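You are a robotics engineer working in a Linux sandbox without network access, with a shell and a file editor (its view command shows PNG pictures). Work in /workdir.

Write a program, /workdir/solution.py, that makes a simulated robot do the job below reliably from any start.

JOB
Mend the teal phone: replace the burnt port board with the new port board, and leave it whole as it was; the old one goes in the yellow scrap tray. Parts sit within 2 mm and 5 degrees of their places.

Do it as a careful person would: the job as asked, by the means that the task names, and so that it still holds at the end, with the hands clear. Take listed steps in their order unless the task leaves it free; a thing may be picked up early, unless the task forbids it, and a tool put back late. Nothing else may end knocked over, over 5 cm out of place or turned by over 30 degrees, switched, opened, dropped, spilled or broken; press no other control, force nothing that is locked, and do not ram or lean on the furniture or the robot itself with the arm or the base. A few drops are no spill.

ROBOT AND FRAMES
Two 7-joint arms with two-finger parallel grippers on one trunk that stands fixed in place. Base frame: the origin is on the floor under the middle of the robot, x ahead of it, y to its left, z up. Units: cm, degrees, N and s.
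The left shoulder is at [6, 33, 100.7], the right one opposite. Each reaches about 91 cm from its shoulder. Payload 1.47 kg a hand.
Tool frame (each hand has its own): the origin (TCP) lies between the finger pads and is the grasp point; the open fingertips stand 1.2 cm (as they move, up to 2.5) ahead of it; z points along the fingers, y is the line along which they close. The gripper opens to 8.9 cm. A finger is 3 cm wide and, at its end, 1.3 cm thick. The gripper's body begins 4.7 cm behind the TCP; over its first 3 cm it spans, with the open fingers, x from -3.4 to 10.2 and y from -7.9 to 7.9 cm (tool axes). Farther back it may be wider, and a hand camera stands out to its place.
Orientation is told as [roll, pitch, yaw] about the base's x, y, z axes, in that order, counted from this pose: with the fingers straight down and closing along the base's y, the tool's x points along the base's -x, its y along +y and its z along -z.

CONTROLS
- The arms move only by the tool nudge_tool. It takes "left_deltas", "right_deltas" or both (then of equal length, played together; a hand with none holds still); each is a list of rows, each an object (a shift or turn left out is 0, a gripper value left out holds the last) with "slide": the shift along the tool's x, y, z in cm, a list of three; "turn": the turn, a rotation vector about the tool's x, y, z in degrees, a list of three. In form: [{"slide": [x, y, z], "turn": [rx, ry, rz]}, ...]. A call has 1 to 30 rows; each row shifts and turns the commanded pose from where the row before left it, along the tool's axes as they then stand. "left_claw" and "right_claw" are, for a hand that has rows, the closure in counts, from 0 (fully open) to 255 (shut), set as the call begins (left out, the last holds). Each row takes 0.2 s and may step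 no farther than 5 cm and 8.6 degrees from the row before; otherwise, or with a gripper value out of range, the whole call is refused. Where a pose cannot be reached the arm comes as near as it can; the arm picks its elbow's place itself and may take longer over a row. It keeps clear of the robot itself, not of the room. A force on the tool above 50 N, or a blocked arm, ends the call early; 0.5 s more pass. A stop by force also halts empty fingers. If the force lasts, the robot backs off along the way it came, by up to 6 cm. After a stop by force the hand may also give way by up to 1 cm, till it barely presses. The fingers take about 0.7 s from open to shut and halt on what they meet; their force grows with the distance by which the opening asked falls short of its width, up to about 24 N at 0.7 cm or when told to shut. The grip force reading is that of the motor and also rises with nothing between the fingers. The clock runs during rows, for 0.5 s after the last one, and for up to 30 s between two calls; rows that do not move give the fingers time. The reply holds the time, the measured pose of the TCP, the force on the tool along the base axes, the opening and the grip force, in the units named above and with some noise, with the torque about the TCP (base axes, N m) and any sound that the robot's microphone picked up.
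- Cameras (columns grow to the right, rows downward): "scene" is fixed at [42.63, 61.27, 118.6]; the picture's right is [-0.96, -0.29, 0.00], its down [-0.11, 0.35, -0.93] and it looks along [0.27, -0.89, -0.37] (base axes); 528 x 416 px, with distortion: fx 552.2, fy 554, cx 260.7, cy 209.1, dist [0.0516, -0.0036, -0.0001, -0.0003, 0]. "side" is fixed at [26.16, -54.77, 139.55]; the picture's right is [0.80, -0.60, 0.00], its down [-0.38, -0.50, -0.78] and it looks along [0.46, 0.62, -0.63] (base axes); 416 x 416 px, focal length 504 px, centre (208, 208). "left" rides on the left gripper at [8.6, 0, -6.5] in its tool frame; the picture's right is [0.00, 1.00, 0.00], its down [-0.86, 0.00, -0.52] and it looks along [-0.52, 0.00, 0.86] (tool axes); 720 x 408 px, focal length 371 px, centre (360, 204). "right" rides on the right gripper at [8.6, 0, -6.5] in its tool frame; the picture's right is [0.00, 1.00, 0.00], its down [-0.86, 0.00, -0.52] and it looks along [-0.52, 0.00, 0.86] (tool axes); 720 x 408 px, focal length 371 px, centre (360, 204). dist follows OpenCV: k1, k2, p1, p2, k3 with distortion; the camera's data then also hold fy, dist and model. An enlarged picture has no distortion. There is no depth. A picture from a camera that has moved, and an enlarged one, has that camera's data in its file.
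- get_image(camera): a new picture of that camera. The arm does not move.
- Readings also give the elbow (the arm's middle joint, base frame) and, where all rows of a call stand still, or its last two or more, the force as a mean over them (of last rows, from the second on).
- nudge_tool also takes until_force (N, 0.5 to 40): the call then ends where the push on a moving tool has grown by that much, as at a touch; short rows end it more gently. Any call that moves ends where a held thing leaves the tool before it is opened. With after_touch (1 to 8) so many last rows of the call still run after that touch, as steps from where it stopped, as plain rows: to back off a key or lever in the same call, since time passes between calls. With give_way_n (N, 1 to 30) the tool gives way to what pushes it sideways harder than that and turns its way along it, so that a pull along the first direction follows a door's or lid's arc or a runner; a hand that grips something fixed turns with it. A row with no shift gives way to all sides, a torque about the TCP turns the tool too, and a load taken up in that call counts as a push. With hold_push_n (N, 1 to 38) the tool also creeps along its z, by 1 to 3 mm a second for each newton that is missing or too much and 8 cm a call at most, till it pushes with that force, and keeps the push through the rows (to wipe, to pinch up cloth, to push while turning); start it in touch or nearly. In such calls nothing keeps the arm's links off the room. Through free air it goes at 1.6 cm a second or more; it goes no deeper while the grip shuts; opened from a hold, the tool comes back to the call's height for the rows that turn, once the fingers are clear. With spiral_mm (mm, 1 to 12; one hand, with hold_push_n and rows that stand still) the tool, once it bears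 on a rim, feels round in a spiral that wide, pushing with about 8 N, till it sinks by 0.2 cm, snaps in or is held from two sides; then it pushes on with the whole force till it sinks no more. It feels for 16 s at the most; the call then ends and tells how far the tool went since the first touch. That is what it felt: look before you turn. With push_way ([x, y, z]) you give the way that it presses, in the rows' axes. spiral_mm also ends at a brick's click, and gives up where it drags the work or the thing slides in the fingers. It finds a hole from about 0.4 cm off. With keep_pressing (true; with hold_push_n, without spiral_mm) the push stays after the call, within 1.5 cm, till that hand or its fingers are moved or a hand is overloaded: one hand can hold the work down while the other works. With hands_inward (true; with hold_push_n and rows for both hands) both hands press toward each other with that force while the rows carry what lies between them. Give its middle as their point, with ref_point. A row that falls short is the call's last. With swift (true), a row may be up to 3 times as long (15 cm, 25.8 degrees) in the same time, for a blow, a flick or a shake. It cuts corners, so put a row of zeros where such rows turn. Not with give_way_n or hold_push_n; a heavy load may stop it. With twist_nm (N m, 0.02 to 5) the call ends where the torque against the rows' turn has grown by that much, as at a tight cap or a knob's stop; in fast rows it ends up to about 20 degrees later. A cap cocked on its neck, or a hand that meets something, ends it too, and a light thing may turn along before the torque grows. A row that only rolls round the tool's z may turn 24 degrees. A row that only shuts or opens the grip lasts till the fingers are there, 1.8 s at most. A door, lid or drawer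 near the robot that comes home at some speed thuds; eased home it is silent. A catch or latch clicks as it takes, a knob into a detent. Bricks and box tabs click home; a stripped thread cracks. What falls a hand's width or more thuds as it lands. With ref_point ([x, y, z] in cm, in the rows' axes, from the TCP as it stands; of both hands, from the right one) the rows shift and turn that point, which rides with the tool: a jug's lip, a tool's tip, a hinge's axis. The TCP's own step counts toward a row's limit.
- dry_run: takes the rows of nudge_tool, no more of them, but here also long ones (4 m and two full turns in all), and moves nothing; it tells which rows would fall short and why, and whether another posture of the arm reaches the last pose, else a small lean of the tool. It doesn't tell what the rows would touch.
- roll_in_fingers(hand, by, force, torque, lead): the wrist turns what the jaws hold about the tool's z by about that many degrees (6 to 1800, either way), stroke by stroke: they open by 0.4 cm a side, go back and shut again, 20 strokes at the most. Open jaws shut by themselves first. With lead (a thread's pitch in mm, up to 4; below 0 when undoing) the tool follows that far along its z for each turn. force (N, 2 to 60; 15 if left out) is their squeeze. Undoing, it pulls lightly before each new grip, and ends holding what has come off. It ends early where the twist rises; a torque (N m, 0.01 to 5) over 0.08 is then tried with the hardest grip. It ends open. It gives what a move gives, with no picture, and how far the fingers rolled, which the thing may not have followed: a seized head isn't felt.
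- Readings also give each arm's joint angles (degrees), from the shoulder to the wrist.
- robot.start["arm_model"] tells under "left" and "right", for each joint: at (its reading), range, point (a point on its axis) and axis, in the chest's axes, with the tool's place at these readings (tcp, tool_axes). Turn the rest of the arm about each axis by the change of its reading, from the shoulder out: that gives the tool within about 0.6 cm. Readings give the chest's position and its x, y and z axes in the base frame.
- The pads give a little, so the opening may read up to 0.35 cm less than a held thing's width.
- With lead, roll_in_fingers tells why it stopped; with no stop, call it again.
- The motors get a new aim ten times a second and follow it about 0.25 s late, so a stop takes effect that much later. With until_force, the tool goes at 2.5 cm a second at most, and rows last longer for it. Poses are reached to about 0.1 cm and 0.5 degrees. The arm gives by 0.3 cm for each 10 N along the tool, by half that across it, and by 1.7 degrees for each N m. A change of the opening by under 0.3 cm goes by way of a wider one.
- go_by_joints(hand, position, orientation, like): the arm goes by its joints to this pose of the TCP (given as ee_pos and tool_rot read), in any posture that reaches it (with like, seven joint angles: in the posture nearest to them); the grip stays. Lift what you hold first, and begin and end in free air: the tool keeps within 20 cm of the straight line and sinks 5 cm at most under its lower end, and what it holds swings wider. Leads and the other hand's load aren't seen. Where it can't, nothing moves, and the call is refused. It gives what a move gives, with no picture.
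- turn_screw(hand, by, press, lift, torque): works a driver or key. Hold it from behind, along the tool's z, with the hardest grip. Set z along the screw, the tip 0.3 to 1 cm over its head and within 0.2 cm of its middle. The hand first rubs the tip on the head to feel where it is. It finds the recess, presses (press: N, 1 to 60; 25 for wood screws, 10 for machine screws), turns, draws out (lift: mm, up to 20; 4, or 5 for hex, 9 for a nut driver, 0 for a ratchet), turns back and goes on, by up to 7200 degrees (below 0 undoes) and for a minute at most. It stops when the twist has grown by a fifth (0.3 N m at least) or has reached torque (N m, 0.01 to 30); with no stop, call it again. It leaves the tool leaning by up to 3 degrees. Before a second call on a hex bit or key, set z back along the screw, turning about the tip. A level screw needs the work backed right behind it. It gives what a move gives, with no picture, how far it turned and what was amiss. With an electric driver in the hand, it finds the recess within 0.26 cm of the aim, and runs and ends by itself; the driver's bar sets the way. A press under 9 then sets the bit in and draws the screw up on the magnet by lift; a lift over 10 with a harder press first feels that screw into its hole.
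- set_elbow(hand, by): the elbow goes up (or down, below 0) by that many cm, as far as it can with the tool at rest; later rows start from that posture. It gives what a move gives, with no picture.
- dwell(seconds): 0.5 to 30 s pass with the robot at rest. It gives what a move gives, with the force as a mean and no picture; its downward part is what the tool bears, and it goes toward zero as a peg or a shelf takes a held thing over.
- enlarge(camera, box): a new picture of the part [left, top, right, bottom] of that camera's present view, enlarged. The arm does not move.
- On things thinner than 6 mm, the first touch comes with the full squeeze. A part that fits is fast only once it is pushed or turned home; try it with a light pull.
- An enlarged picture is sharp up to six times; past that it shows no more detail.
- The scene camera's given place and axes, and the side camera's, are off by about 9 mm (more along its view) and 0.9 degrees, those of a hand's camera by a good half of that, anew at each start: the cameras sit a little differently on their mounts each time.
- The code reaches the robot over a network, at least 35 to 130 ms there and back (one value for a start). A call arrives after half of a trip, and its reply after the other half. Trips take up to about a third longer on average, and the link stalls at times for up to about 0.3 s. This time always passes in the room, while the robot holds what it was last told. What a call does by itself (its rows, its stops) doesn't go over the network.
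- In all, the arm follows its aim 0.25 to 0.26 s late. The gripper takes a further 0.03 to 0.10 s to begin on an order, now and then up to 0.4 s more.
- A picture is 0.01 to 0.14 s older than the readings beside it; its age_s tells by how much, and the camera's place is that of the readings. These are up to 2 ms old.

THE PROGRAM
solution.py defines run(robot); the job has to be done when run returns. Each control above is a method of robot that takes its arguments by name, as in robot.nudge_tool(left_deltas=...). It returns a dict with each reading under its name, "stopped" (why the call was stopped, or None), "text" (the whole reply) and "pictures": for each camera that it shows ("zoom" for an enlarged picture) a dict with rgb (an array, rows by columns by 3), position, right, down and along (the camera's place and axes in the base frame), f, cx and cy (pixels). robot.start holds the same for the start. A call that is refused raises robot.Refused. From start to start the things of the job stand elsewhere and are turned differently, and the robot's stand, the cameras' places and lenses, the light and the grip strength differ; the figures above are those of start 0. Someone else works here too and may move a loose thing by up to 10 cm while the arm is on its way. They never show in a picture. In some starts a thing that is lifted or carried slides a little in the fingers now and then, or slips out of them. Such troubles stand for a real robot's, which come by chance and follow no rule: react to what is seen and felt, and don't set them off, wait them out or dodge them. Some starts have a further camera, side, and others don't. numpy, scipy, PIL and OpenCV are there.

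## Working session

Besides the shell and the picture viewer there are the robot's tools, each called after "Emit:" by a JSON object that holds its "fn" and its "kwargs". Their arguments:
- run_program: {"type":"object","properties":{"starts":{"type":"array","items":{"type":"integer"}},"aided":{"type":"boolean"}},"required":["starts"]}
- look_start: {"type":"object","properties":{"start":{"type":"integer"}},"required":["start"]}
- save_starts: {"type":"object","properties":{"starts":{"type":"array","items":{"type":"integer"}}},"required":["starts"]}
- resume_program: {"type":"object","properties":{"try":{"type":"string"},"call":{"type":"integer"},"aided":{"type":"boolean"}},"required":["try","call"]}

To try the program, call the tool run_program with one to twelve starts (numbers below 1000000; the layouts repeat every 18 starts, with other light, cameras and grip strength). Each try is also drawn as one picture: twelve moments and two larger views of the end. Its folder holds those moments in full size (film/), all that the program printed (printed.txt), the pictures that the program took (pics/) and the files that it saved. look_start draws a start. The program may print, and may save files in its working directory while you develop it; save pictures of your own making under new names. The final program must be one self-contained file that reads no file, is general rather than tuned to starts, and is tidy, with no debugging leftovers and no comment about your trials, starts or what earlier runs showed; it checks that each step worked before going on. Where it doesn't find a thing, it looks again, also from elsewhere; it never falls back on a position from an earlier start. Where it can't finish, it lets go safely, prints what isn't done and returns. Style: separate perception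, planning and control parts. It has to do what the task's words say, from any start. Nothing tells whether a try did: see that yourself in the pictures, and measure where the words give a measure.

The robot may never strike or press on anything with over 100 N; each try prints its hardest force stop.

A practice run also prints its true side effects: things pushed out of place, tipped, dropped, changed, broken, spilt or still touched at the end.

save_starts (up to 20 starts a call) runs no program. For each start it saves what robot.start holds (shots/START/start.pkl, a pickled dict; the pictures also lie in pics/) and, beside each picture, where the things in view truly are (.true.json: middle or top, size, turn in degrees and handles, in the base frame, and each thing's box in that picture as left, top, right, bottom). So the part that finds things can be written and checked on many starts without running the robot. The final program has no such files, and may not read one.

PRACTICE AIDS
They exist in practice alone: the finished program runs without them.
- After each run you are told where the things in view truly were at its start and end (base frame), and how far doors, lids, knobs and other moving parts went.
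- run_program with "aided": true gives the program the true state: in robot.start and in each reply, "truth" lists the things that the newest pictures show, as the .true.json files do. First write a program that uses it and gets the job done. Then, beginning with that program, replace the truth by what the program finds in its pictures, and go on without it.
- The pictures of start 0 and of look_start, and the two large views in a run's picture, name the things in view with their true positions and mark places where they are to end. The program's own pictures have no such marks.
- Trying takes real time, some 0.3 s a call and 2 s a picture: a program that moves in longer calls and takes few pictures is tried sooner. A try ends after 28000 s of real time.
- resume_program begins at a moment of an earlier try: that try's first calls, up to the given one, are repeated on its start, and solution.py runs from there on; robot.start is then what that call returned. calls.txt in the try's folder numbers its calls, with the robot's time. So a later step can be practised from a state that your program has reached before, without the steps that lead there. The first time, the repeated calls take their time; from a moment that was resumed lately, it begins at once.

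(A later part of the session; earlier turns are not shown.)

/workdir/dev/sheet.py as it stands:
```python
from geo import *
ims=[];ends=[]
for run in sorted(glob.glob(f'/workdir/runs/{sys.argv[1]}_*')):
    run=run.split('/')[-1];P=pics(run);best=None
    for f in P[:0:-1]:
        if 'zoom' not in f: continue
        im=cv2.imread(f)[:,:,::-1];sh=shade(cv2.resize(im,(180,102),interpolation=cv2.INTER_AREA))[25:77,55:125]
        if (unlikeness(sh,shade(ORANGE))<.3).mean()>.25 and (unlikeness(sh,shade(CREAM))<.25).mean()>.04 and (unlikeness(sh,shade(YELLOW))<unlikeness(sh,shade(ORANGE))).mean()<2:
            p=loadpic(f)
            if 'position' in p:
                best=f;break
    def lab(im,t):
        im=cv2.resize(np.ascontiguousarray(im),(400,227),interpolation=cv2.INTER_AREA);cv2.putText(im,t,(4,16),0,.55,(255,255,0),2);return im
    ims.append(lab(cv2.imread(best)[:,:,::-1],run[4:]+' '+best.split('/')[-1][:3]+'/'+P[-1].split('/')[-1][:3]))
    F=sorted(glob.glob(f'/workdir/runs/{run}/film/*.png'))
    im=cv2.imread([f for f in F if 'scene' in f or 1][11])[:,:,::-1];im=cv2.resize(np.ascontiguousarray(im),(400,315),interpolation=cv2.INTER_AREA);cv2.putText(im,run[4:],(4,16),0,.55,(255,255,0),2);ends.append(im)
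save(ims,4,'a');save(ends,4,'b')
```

View /workdir/pics/a.png

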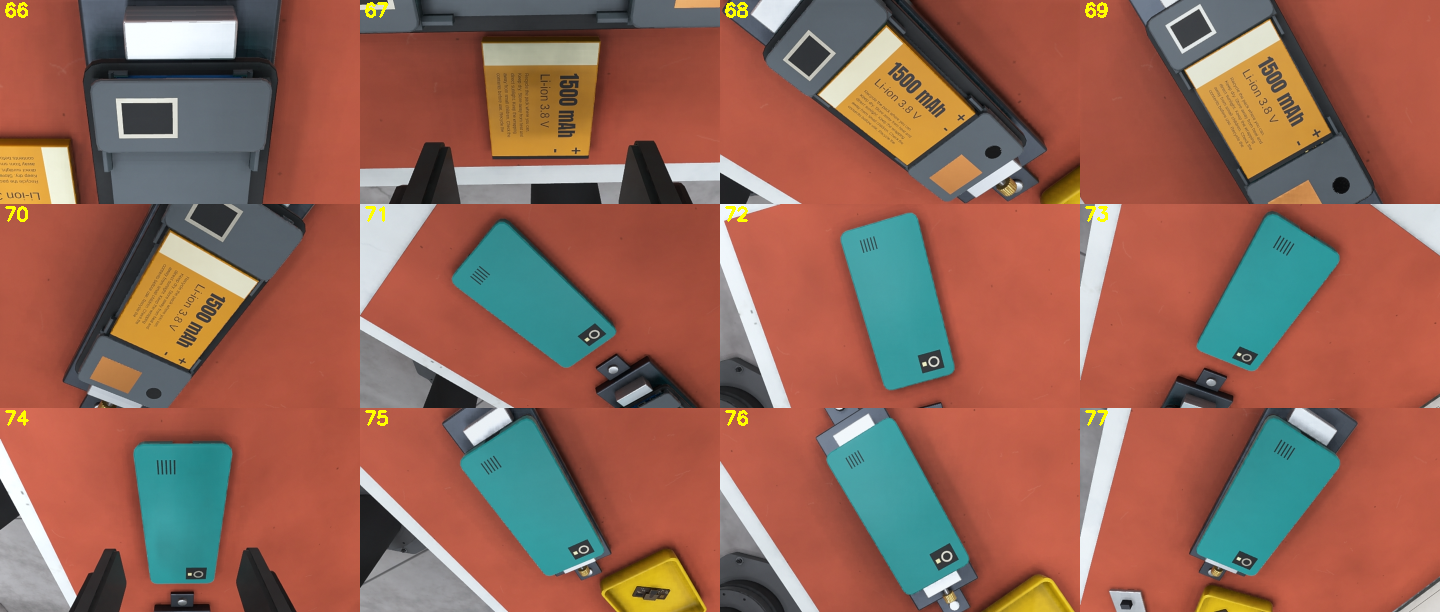

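Emit:
{"fn": "run_program", "kwargs": {"starts": [7012,7013,7014,7015,7016,7017,250018,250021,250024,250027,250030,250033]}}

```text
start 7012: the program ran to its end; ended at 566 s after 344 calls; force stops 0; side effects: none; picture: runs/066_start7012/film.png
truly, at the start (base frame, cm): new port board middle [77.1, -13.0, 75.6], turned -21.0 degrees; teal back cover middle [68.0, 6.0, 76.8], turned -90.0 degrees; scrap top [74.4, 18.3, 74.6], turned -52.0 degrees; orange phone middle [64.0, -36.0, 74.6], turned -86.0 degrees; board rest middle [77.1, -13.0, 74.8], turned -111.0 degrees; new phone screen middle [79.0, -37.0, 75.6], turned 90.0 degrees; screen rest middle [79.0, -37.0, 74.8], turned -90.0 degrees
truly, at the end (base frame, cm): new port board middle [68.0, 11.0, 76.6], turned -90.0 degrees; grey speaker frame middle [68.0, 6.0, 76.7], turned -90.0 degrees; teal back cover middle [68.0, 6.0, 76.8], turned -90.0 degrees; burnt port board middle [74.4, 18.2, 74.8], turned -97.0 degrees; scrap top [74.4, 18.3, 74.6], turned -52.0 degrees; yellow scrap tray middle [74.4, 18.3, 75.1], turned -52.0 degrees; orange phone middle [64.0, -36.0, 74.6], turned -86.0 degrees
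Starting over with the frame: the part slipped out of the fingers.
The phone is whole again with its new port board, and the burnt one is in the scrap tray.

start 7013: the program ran to its end; ended at 446 s after 272 calls; force stops 0; side effects: none; picture: runs/066_start7013/film.png
truly, at the start (base frame, cm): new port board middle [64.6, -17.3, 75.6], turned -9.0 degrees; teal back cover middle [58.0, 11.0, 76.8], turned -90.0 degrees; scrap top [66.6, 11.5, 74.6], turned 10.0 degrees; board rest middle [64.6, -17.3, 74.8], turned -99.0 degrees; orange phone middle [54.0, -31.0, 74.6], turned -86.0 degrees; yellow scrap tray middle [66.6, 11.5, 75.1], turned 10.0 degrees; new phone screen middle [69.0, -32.0, 75.6], turned 90.0 degrees; screen rest middle [69.0, -32.0, 74.8], turned -90.0 degrees
truly, at the end (base frame, cm): new port board middle [58.0, 16.0, 76.6], turned -90.0 degrees; grey speaker frame middle [58.0, 11.0, 76.7], turned -90.0 degrees; teal back cover middle [58.0, 11.0, 76.8], turned -90.0 degrees; burnt port board middle [63.8, 13.4, 74.8], turned -97.0 degrees; scrap top [66.6, 11.5, 74.6], turned 10.0 degrees; yellow scrap tray middle [66.6, 11.5, 75.1], turned 10.0 degrees; orange phone middle [54.0, -31.0, 74.6], turned -86.0 degrees; screen press middle [57.5, -51.0, 76.5], turned -90.0 degrees; phone leaflet middle [89.6, 12.7, 87.3], turned -90.0 degrees
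Starting over with the burnt board: the part slipped out of the fingers.
The phone is whole again with its new port board, and the burnt one is in the scrap tray.

start 7014: the program ran to its end; ended at 428 s after 269 calls; force stops 0; side effects: none; picture: runs/066_start7014/film.png
truly, at the start (base frame, cm): new port board middle [50.4, -12.7, 75.6], turned -1.0 degrees; teal back cover middle [58.0, 1.0, 76.8], turned -90.0 degrees; scrap top [64.1, -18.0, 74.6], turned -8.0 degrees; board rest middle [50.4, -12.7, 74.8], turned -91.0 degrees; orange phone middle [54.0, -41.0, 74.6], turned -86.0 degrees; yellow scrap tray middle [64.1, -18.0, 75.1], turned -8.0 degrees; new phone screen middle [69.0, -42.0, 75.6], turned 90.0 degrees; screen rest middle [69.0, -42.0, 74.8], turned -90.0 degrees
truly, at the end (base frame, cm): new port board middle [58.0, 6.0, 76.6], turned -90.0 degrees; grey speaker frame middle [58.0, 1.0, 76.7], turned -90.0 degrees; orange phone battery middle [58.0, 1.4, 76.8], turned -90.0 degrees; teal back cover middle [58.0, 1.0, 76.8], turned -90.0 degrees; burnt port board middle [64.1, -18.0, 74.8], turned -98.0 degrees; scrap top [64.1, -18.0, 74.6], turned -8.0 degrees; orange phone middle [54.0, -41.0, 74.6], turned -86.0 degrees; screen press middle [57.5, -61.0, 76.5], turned -90.0 degrees; board rest middle [50.4, -12.7, 74.8], turned -91.0 degrees; phone leaflet middle [89.3, 4.0, 87.3], turned -90.0 degrees; new phone screen middle [69.0, -42.0, 75.6], turned 90.0 degrees
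The phone is whole again with its new port board, and the burnt one is in the scrap tray.

start 7015: the program ran to its end; ended at 460 s after 285 calls; force stops 0; side effects: none; picture: runs/066_start7015/film.png
truly, at the start (base frame, cm): new port board middle [70.3, -13.1, 75.6], turned -39.0 degrees; teal back cover middle [68.0, 11.0, 76.8], turned -90.0 degrees; scrap top [80.5, -8.0, 74.6], turned -90.0 degrees; orange phone middle [64.0, -31.0, 74.6], turned -86.0 degrees; board rest middle [70.3, -13.1, 74.8], turned -129.0 degrees; new phone screen middle [79.0, -32.0, 75.6], turned 90.0 degrees; screen rest middle [79.0, -32.0, 74.8], turned -90.0 degrees; screen press middle [67.5, -51.0, 76.5], turned -90.0 degrees; yellow scrap tray middle [80.5, -8.0, 75.1], turned -90.0 degrees
truly, at the end (base frame, cm): new port board middle [68.0, 16.0, 76.6], turned -90.0 degrees; teal back cover middle [68.0, 11.0, 76.8], turned -90.0 degrees; burnt port board middle [80.6, -8.0, 74.8], turned -90.0 degrees; scrap top [80.6, -8.1, 74.6], turned -90.0 degrees; orange phone middle [64.0, -31.0, 74.6], turned -86.0 degrees; board rest middle [70.3, -13.1, 74.8], turned -129.0 degrees; new phone screen middle [79.0, -32.0, 75.6], turned 90.0 degrees; screen rest middle [79.0, -32.0, 74.8], turned -90.0 degrees; yellow scrap tray middle [80.6, -8.1, 75.1], turned -90.0 degrees; screen press middle [67.5, -51.0, 76.5], turned -90.0 degrees
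The phone is whole again with its new port board, and the burnt one is in the scrap tray.

start 7016: the program ran to its end; ended at 349 s after 220 calls; force stops 0; side effects: none; picture: runs/066_start7016/film.png
truly, at the start (base frame, cm): new port board middle [59.0, -26.9, 75.6], turned -17.0 degrees; teal back cover middle [58.0, -4.0, 76.8], turned -90.0 degrees; scrap top [67.8, -3.8, 74.6], turned 142.0 degrees; board rest middle [59.0, -26.9, 74.8], turned -107.0 degrees; orange phone middle [54.0, -46.0, 74.6], turned -86.0 degrees; yellow scrap tray middle [67.8, -3.8, 75.1], turned 142.0 degrees
truly, at the end (base frame, cm): new port board middle [58.0, 1.0, 76.6], turned -90.0 degrees; teal back cover middle [58.0, -4.0, 76.8], turned -90.0 degrees; burnt port board middle [67.8, -3.8, 74.8], turned -83.0 degrees; scrap top [67.8, -3.8, 74.6], turned 142.0 degrees; board rest middle [59.0, -26.9, 74.8], turned -107.0 degrees; yellow scrap tray middle [67.8, -3.8, 75.1], turned 142.0 degrees; orange phone middle [54.0, -46.0, 74.6], turned -86.0 degrees; new phone screen middle [69.0, -47.0, 75.6], turned 90.0 degrees; screen rest middle [69.0, -47.0, 74.8], turned -90.0 degrees; phone leaflet middle [89.5, -2.4, 87.3], turned -90.0 degrees
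The phone is whole again with its new port board, and the burnt one is in the scrap tray.

start 7017: the program ran to its end; ended at 429 s after 264 calls; force stops 0; side effects: none; picture: runs/066_start7017/film.png
truly, at the start (base frame, cm): new port board middle [55.6, -3.9, 75.6], turned -27.0 degrees; teal back cover middle [58.0, 11.0, 76.8], turned -90.0 degrees; scrap top [70.5, -8.0, 74.6], turned -90.0 degrees; board rest middle [55.6, -3.9, 74.8], turned -117.0 degrees; orange phone middle [54.0, -31.0, 74.6], turned -86.0 degrees
truly, at the end (base frame, cm): new port board middle [58.0, 16.0, 76.6], turned -90.0 degrees; grey speaker frame middle [58.0, 11.0, 76.7], turned -90.0 degrees; orange phone battery middle [58.0, 11.4, 76.8], turned -90.0 degrees; teal back cover middle [58.0, 11.0, 76.8], turned -90.0 degrees; burnt port board middle [70.6, -8.0, 74.8], turned -90.0 degrees; scrap top [70.5, -8.0, 74.6], turned -90.0 degrees; board rest middle [55.6, -3.9, 74.8], turned -117.0 degrees; orange phone middle [54.0, -31.0, 74.6], turned -86.0 degrees; screen press middle [57.5, -51.0, 76.5], turned -90.0 degrees; phone leaflet middle [89.3, 10.3, 87.3], turned -91.0 degrees; yellow scrap tray middle [70.5, -8.0, 75.1], turned -90.0 degrees
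The phone is whole again with its new port board, and the burnt one is in the scrap tray.

start 250018: the program ran to its end; ended at 463 s after 275 calls; force stops 0; side effects: none; picture: runs/066_start250018/film.png
truly, at the start (base frame, cm): new port board middle [60.9, -20.7, 75.6], turned 12.0 degrees; teal back cover middle [63.0, 1.0, 76.8], turned -90.0 degrees; scrap top [75.5, -18.0, 74.6], turned -90.0 degrees; board rest middle [60.9, -20.7, 74.8], turned -78.0 degrees; orange phone middle [59.0, -41.0, 74.6], turned -86.0 degrees
truly, at the end (base frame, cm): new port board middle [63.0, 5.9, 76.6], turned -90.0 degrees; grey speaker frame middle [63.0, 1.0, 76.7], turned -90.0 degrees; orange phone battery middle [63.0, 1.4, 76.8], turned -90.0 degrees; teal back cover middle [63.0, 1.0, 76.8], turned -90.0 degrees; burnt port board middle [75.5, -17.9, 74.8], turned -90.0 degrees; scrap top [75.5, -17.9, 74.6], turned -90.0 degrees; board rest middle [60.9, -20.7, 74.8], turned -78.0 degrees; orange phone middle [59.0, -41.0, 74.6], turned -86.0 degrees; yellow scrap tray middle [75.5, -17.9, 75.1], turned -90.0 degrees; new phone screen middle [74.0, -42.0, 75.6], turned 90.0 degrees; screen rest middle [74.0, -42.0, 74.8], turned -90.0 degrees
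The phone is whole again with its new port board, and the burnt one is in the scrap tray.

start 250021: the program ran to its end; ended at 370 s after 243 calls; force stops 0; side effects: none; picture: runs/066_start250021/film.png
truly, at the start (base frame, cm): new port board middle [53.3, -13.3, 75.6], turned -11.0 degrees; teal back cover middle [58.0, 6.0, 76.8], turned -90.0 degrees; scrap top [63.7, -7.1, 74.6], turned 43.0 degrees; board rest middle [53.3, -13.3, 74.8], turned -101.0 degrees; orange phone middle [54.0, -36.0, 74.6], turned -86.0 degrees; yellow scrap tray middle [63.7, -7.1, 75.1], turned 43.0 degrees; new phone screen middle [69.0, -37.0, 75.6], turned 90.0 degrees; screen rest middle [69.0, -37.0, 74.8], turned -90.0 degrees
truly, at the end (base frame, cm): new port board middle [58.0, 11.0, 76.6], turned -90.0 degrees; grey speaker frame middle [58.0, 6.0, 76.7], turned -90.0 degrees; orange phone battery middle [58.0, 6.4, 76.8], turned -90.0 degrees; teal back cover middle [58.0, 6.0, 76.8], turned -90.0 degrees; burnt port board middle [63.6, -7.2, 74.8], turned -92.0 degrees; scrap top [63.7, -7.1, 74.6], turned 43.0 degrees; orange phone middle [54.0, -36.0, 74.6], turned -86.0 degrees; yellow scrap tray middle [63.7, -7.1, 75.1], turned 43.0 degrees; screen press middle [57.5, -56.0, 76.5], turned -90.0 degrees; board rest middle [53.3, -13.3, 74.8], turned -101.0 degrees; phone leaflet middle [89.2, 5.4, 87.3], turned -90.0 degrees; new phone screen middle [69.0, -37.0, 75.6], turned 90.0 degrees
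The phone is whole again with its new port board, and the burnt one is in the scrap tray.

start 250024: the program ran to its end; ended at 352 s after 215 calls; force stops 0; side effects: none; picture: runs/066_start250024/film.png
truly, at the start (base frame, cm): new port board middle [66.8, 0.6, 75.6], turned -7.0 degrees; teal back cover middle [68.0, 16.0, 76.8], turned -90.0 degrees; scrap top [77.8, 17.9, 74.6], turned 98.0 degrees; board rest middle [66.8, 0.6, 74.8], turned -97.0 degrees; orange phone middle [64.0, -26.0, 74.6], turned -86.0 degrees
truly, at the end (base frame, cm): new port board middle [68.0, 21.0, 76.6], turned -90.0 degrees; grey speaker frame middle [68.0, 16.0, 76.7], turned -90.0 degrees; orange phone battery middle [68.0, 16.4, 76.8], turned -90.0 degrees; teal back cover middle [68.0, 16.0, 76.8], turned -90.0 degrees; burnt port board middle [77.8, 17.9, 74.8], turned -82.0 degrees; scrap top [77.8, 17.9, 74.6], turned 98.0 degrees; board rest middle [66.8, 0.6, 74.8], turned -97.0 degrees; yellow scrap tray middle [77.8, 17.9, 75.1], turned 98.0 degrees; screen press middle [67.5, -46.0, 76.5], turned -90.0 degrees; orange phone middle [64.0, -26.0, 74.6], turned -86.0 degrees
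The phone is whole again with its new port board, and the burnt one is in the scrap tray.

start 250027: the program ran to its end; ended at 440 s after 269 calls; force stops 0; side effects: none; picture: runs/066_start250027/film.png
truly, at the start (base frame, cm): new port board middle [65.5, -31.4, 75.6], turned -12.0 degrees; teal back cover middle [58.0, -4.0, 76.8], turned -90.0 degrees; scrap top [65.2, -18.1, 74.6], turned 34.0 degrees; yellow scrap tray middle [65.2, -18.1, 75.1], turned 34.0 degrees; board rest middle [65.5, -31.4, 74.8], turned -102.0 degrees; orange phone middle [54.0, -46.0, 74.6], turned -86.0 degrees
truly, at the end (base frame, cm): new port board middle [58.0, 1.0, 76.6], turned -90.0 degrees; teal back cover middle [58.0, -4.0, 76.8], turned -90.0 degrees; burnt port board middle [65.2, -18.0, 74.8], turned -101.0 degrees; scrap top [65.2, -18.1, 74.6], turned 34.0 degrees; yellow scrap tray middle [65.2, -18.1, 75.1], turned 34.0 degrees; board rest middle [65.5, -31.4, 74.8], turned -102.0 degrees; orange phone middle [54.0, -46.0, 74.6], turned -86.0 degrees; new phone screen middle [69.0, -47.0, 75.6], turned 90.0 degrees; screen rest middle [69.0, -47.0, 74.8], turned -90.0 degrees; phone leaflet middle [89.6, -2.9, 87.3], turned -90.0 degrees
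Starting over with the frame: the frame did not snap in.
The phone is whole again with its new port board, and the burnt one is in the scrap tray.

start 250030: the program ran to its end; ended at 646 s after 407 calls; force stops 0; side effects: none; picture: runs/066_start250030/film.png
truly, at the start (base frame, cm): new port board middle [77.1, -13.0, 75.6], turned -21.0 degrees; teal back cover middle [68.0, 6.0, 76.8], turned -90.0 degrees; scrap top [74.4, 18.3, 74.6], turned -52.0 degrees; yellow scrap tray middle [74.4, 18.3, 75.1], turned -52.0 degrees
truly, at the end (base frame, cm): new port board middle [68.0, 11.0, 76.6], turned -90.0 degrees; grey speaker frame middle [68.0, 6.0, 76.7], turned -90.0 degrees; orange phone battery middle [68.0, 6.4, 76.8], turned -90.0 degrees; teal back cover middle [68.0, 6.0, 76.8], turned -90.0 degrees; burnt port board middle [74.4, 18.3, 74.8], turned -97.0 degrees; scrap top [74.4, 18.4, 74.6], turned -52.0 degrees; yellow scrap tray middle [74.4, 18.4, 75.1], turned -52.0 degrees; orange phone middle [64.0, -36.0, 74.6], turned -86.0 degrees
Starting over with the frame: the frame did not snap in.
Starting over with the frame: the part slipped out of the fingers.
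The phone is whole again with its new port board, and the burnt one is in the scrap tray.

start 250033: the program ran to its end; ended at 445 s after 279 calls; force stops 0; side effects: none; picture: runs/066_start250033/film.png
truly, at the start (base frame, cm): new port board middle [70.3, -13.1, 75.6], turned -39.0 degrees; teal back cover middle [68.0, 11.0, 76.8], turned -90.0 degrees; scrap top [80.5, -8.0, 74.6], turned -90.0 degrees; orange phone middle [64.0, -31.0, 74.6], turned -86.0 degrees; board rest middle [70.3, -13.1, 74.8], turned -129.0 degrees
truly, at the end (base frame, cm): new port board middle [68.0, 16.0, 76.6], turned -90.0 degrees; grey speaker frame middle [68.0, 11.0, 76.7], turned -90.0 degrees; teal back cover middle [68.0, 11.0, 76.8], turned -90.0 degrees; burnt port board middle [80.6, -8.0, 74.8], turned -91.0 degrees; scrap top [80.5, -8.0, 74.6], turned -90.0 degrees; orange phone middle [64.0, -31.0, 74.6], turned -86.0 degrees; board rest middle [70.3, -13.1, 74.8], turned -129.0 degrees; new phone screen middle [79.0, -32.0, 75.6], turned 90.0 degrees; screen rest middle [79.0, -32.0, 74.8], turned -90.0 degrees; yellow scrap tray middle [80.5, -8.0, 75.1], turned -90.0 degrees; screen press middle [67.5, -51.0, 76.5], turned -90.0 degrees
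The phone is whole again with its new port board, and the burnt one is in the scrap tray.
```

```bash
cd /workdir/dev; sed -i 's/for f in P\[:0:-1\]:/for f in P[-10:0:-1]:/' sheet.py; python sheet.py 066; cd ..; cat src/*.py | cmp - solution.py && cmp solution.py runs/066_start7012/solution.py && cmp solution.py runs/065_start7000/solution.py && echo same; grep -c 'slipped' runs/06[56]_*/printed.txt | grep -v ':0'; grep -h 'Starting' runs/06[56]_*/printed.txt | sort | uniq -c
```

```text
same
runs/065_start7000/printed.txt:1
runs/065_start7001/printed.txt:2
runs/065_start7003/printed.txt:1
runs/065_start7005/printed.txt:1
runs/065_start7007/printed.txt:2
runs/066_start250030/printed.txt:1
runs/066_start7012/printed.txt:1
runs/066_start7013/printed.txt:1
      4 Starting over with the battery: the part slipped out of the fingers.
      2 Starting over with the burnt board: the part slipped out of the fingers.
      2 Starting over with the frame: the frame did not snap in.
      2 Starting over with the frame: the part slipped out of the fingers.
      2 Starting over with the new board: the part slipped out of the fingers.
```

View /workdir/pics/a.png

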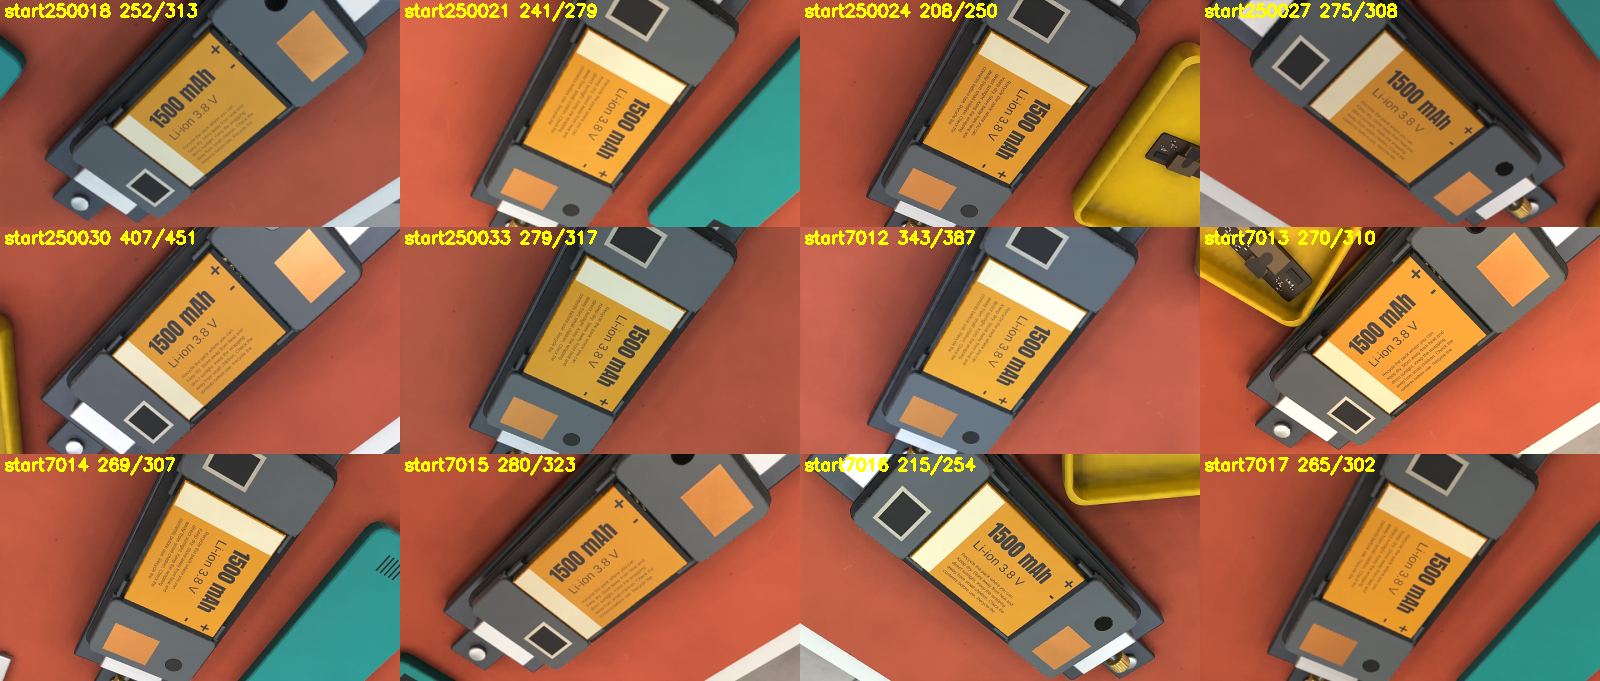

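View /workdir/pics/b.png

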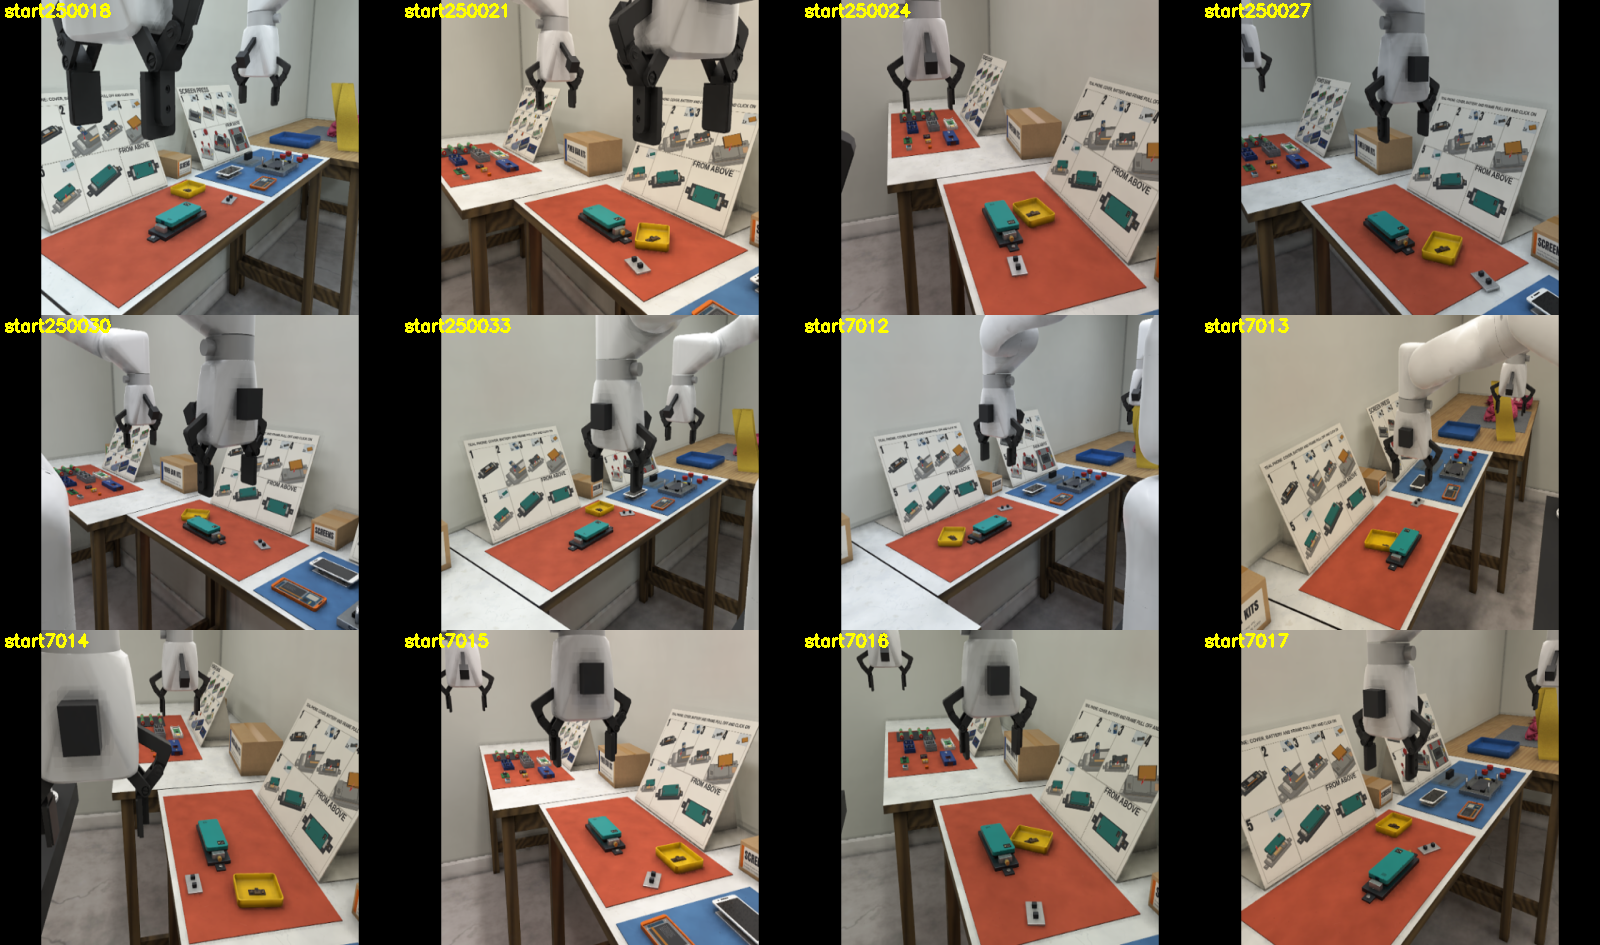

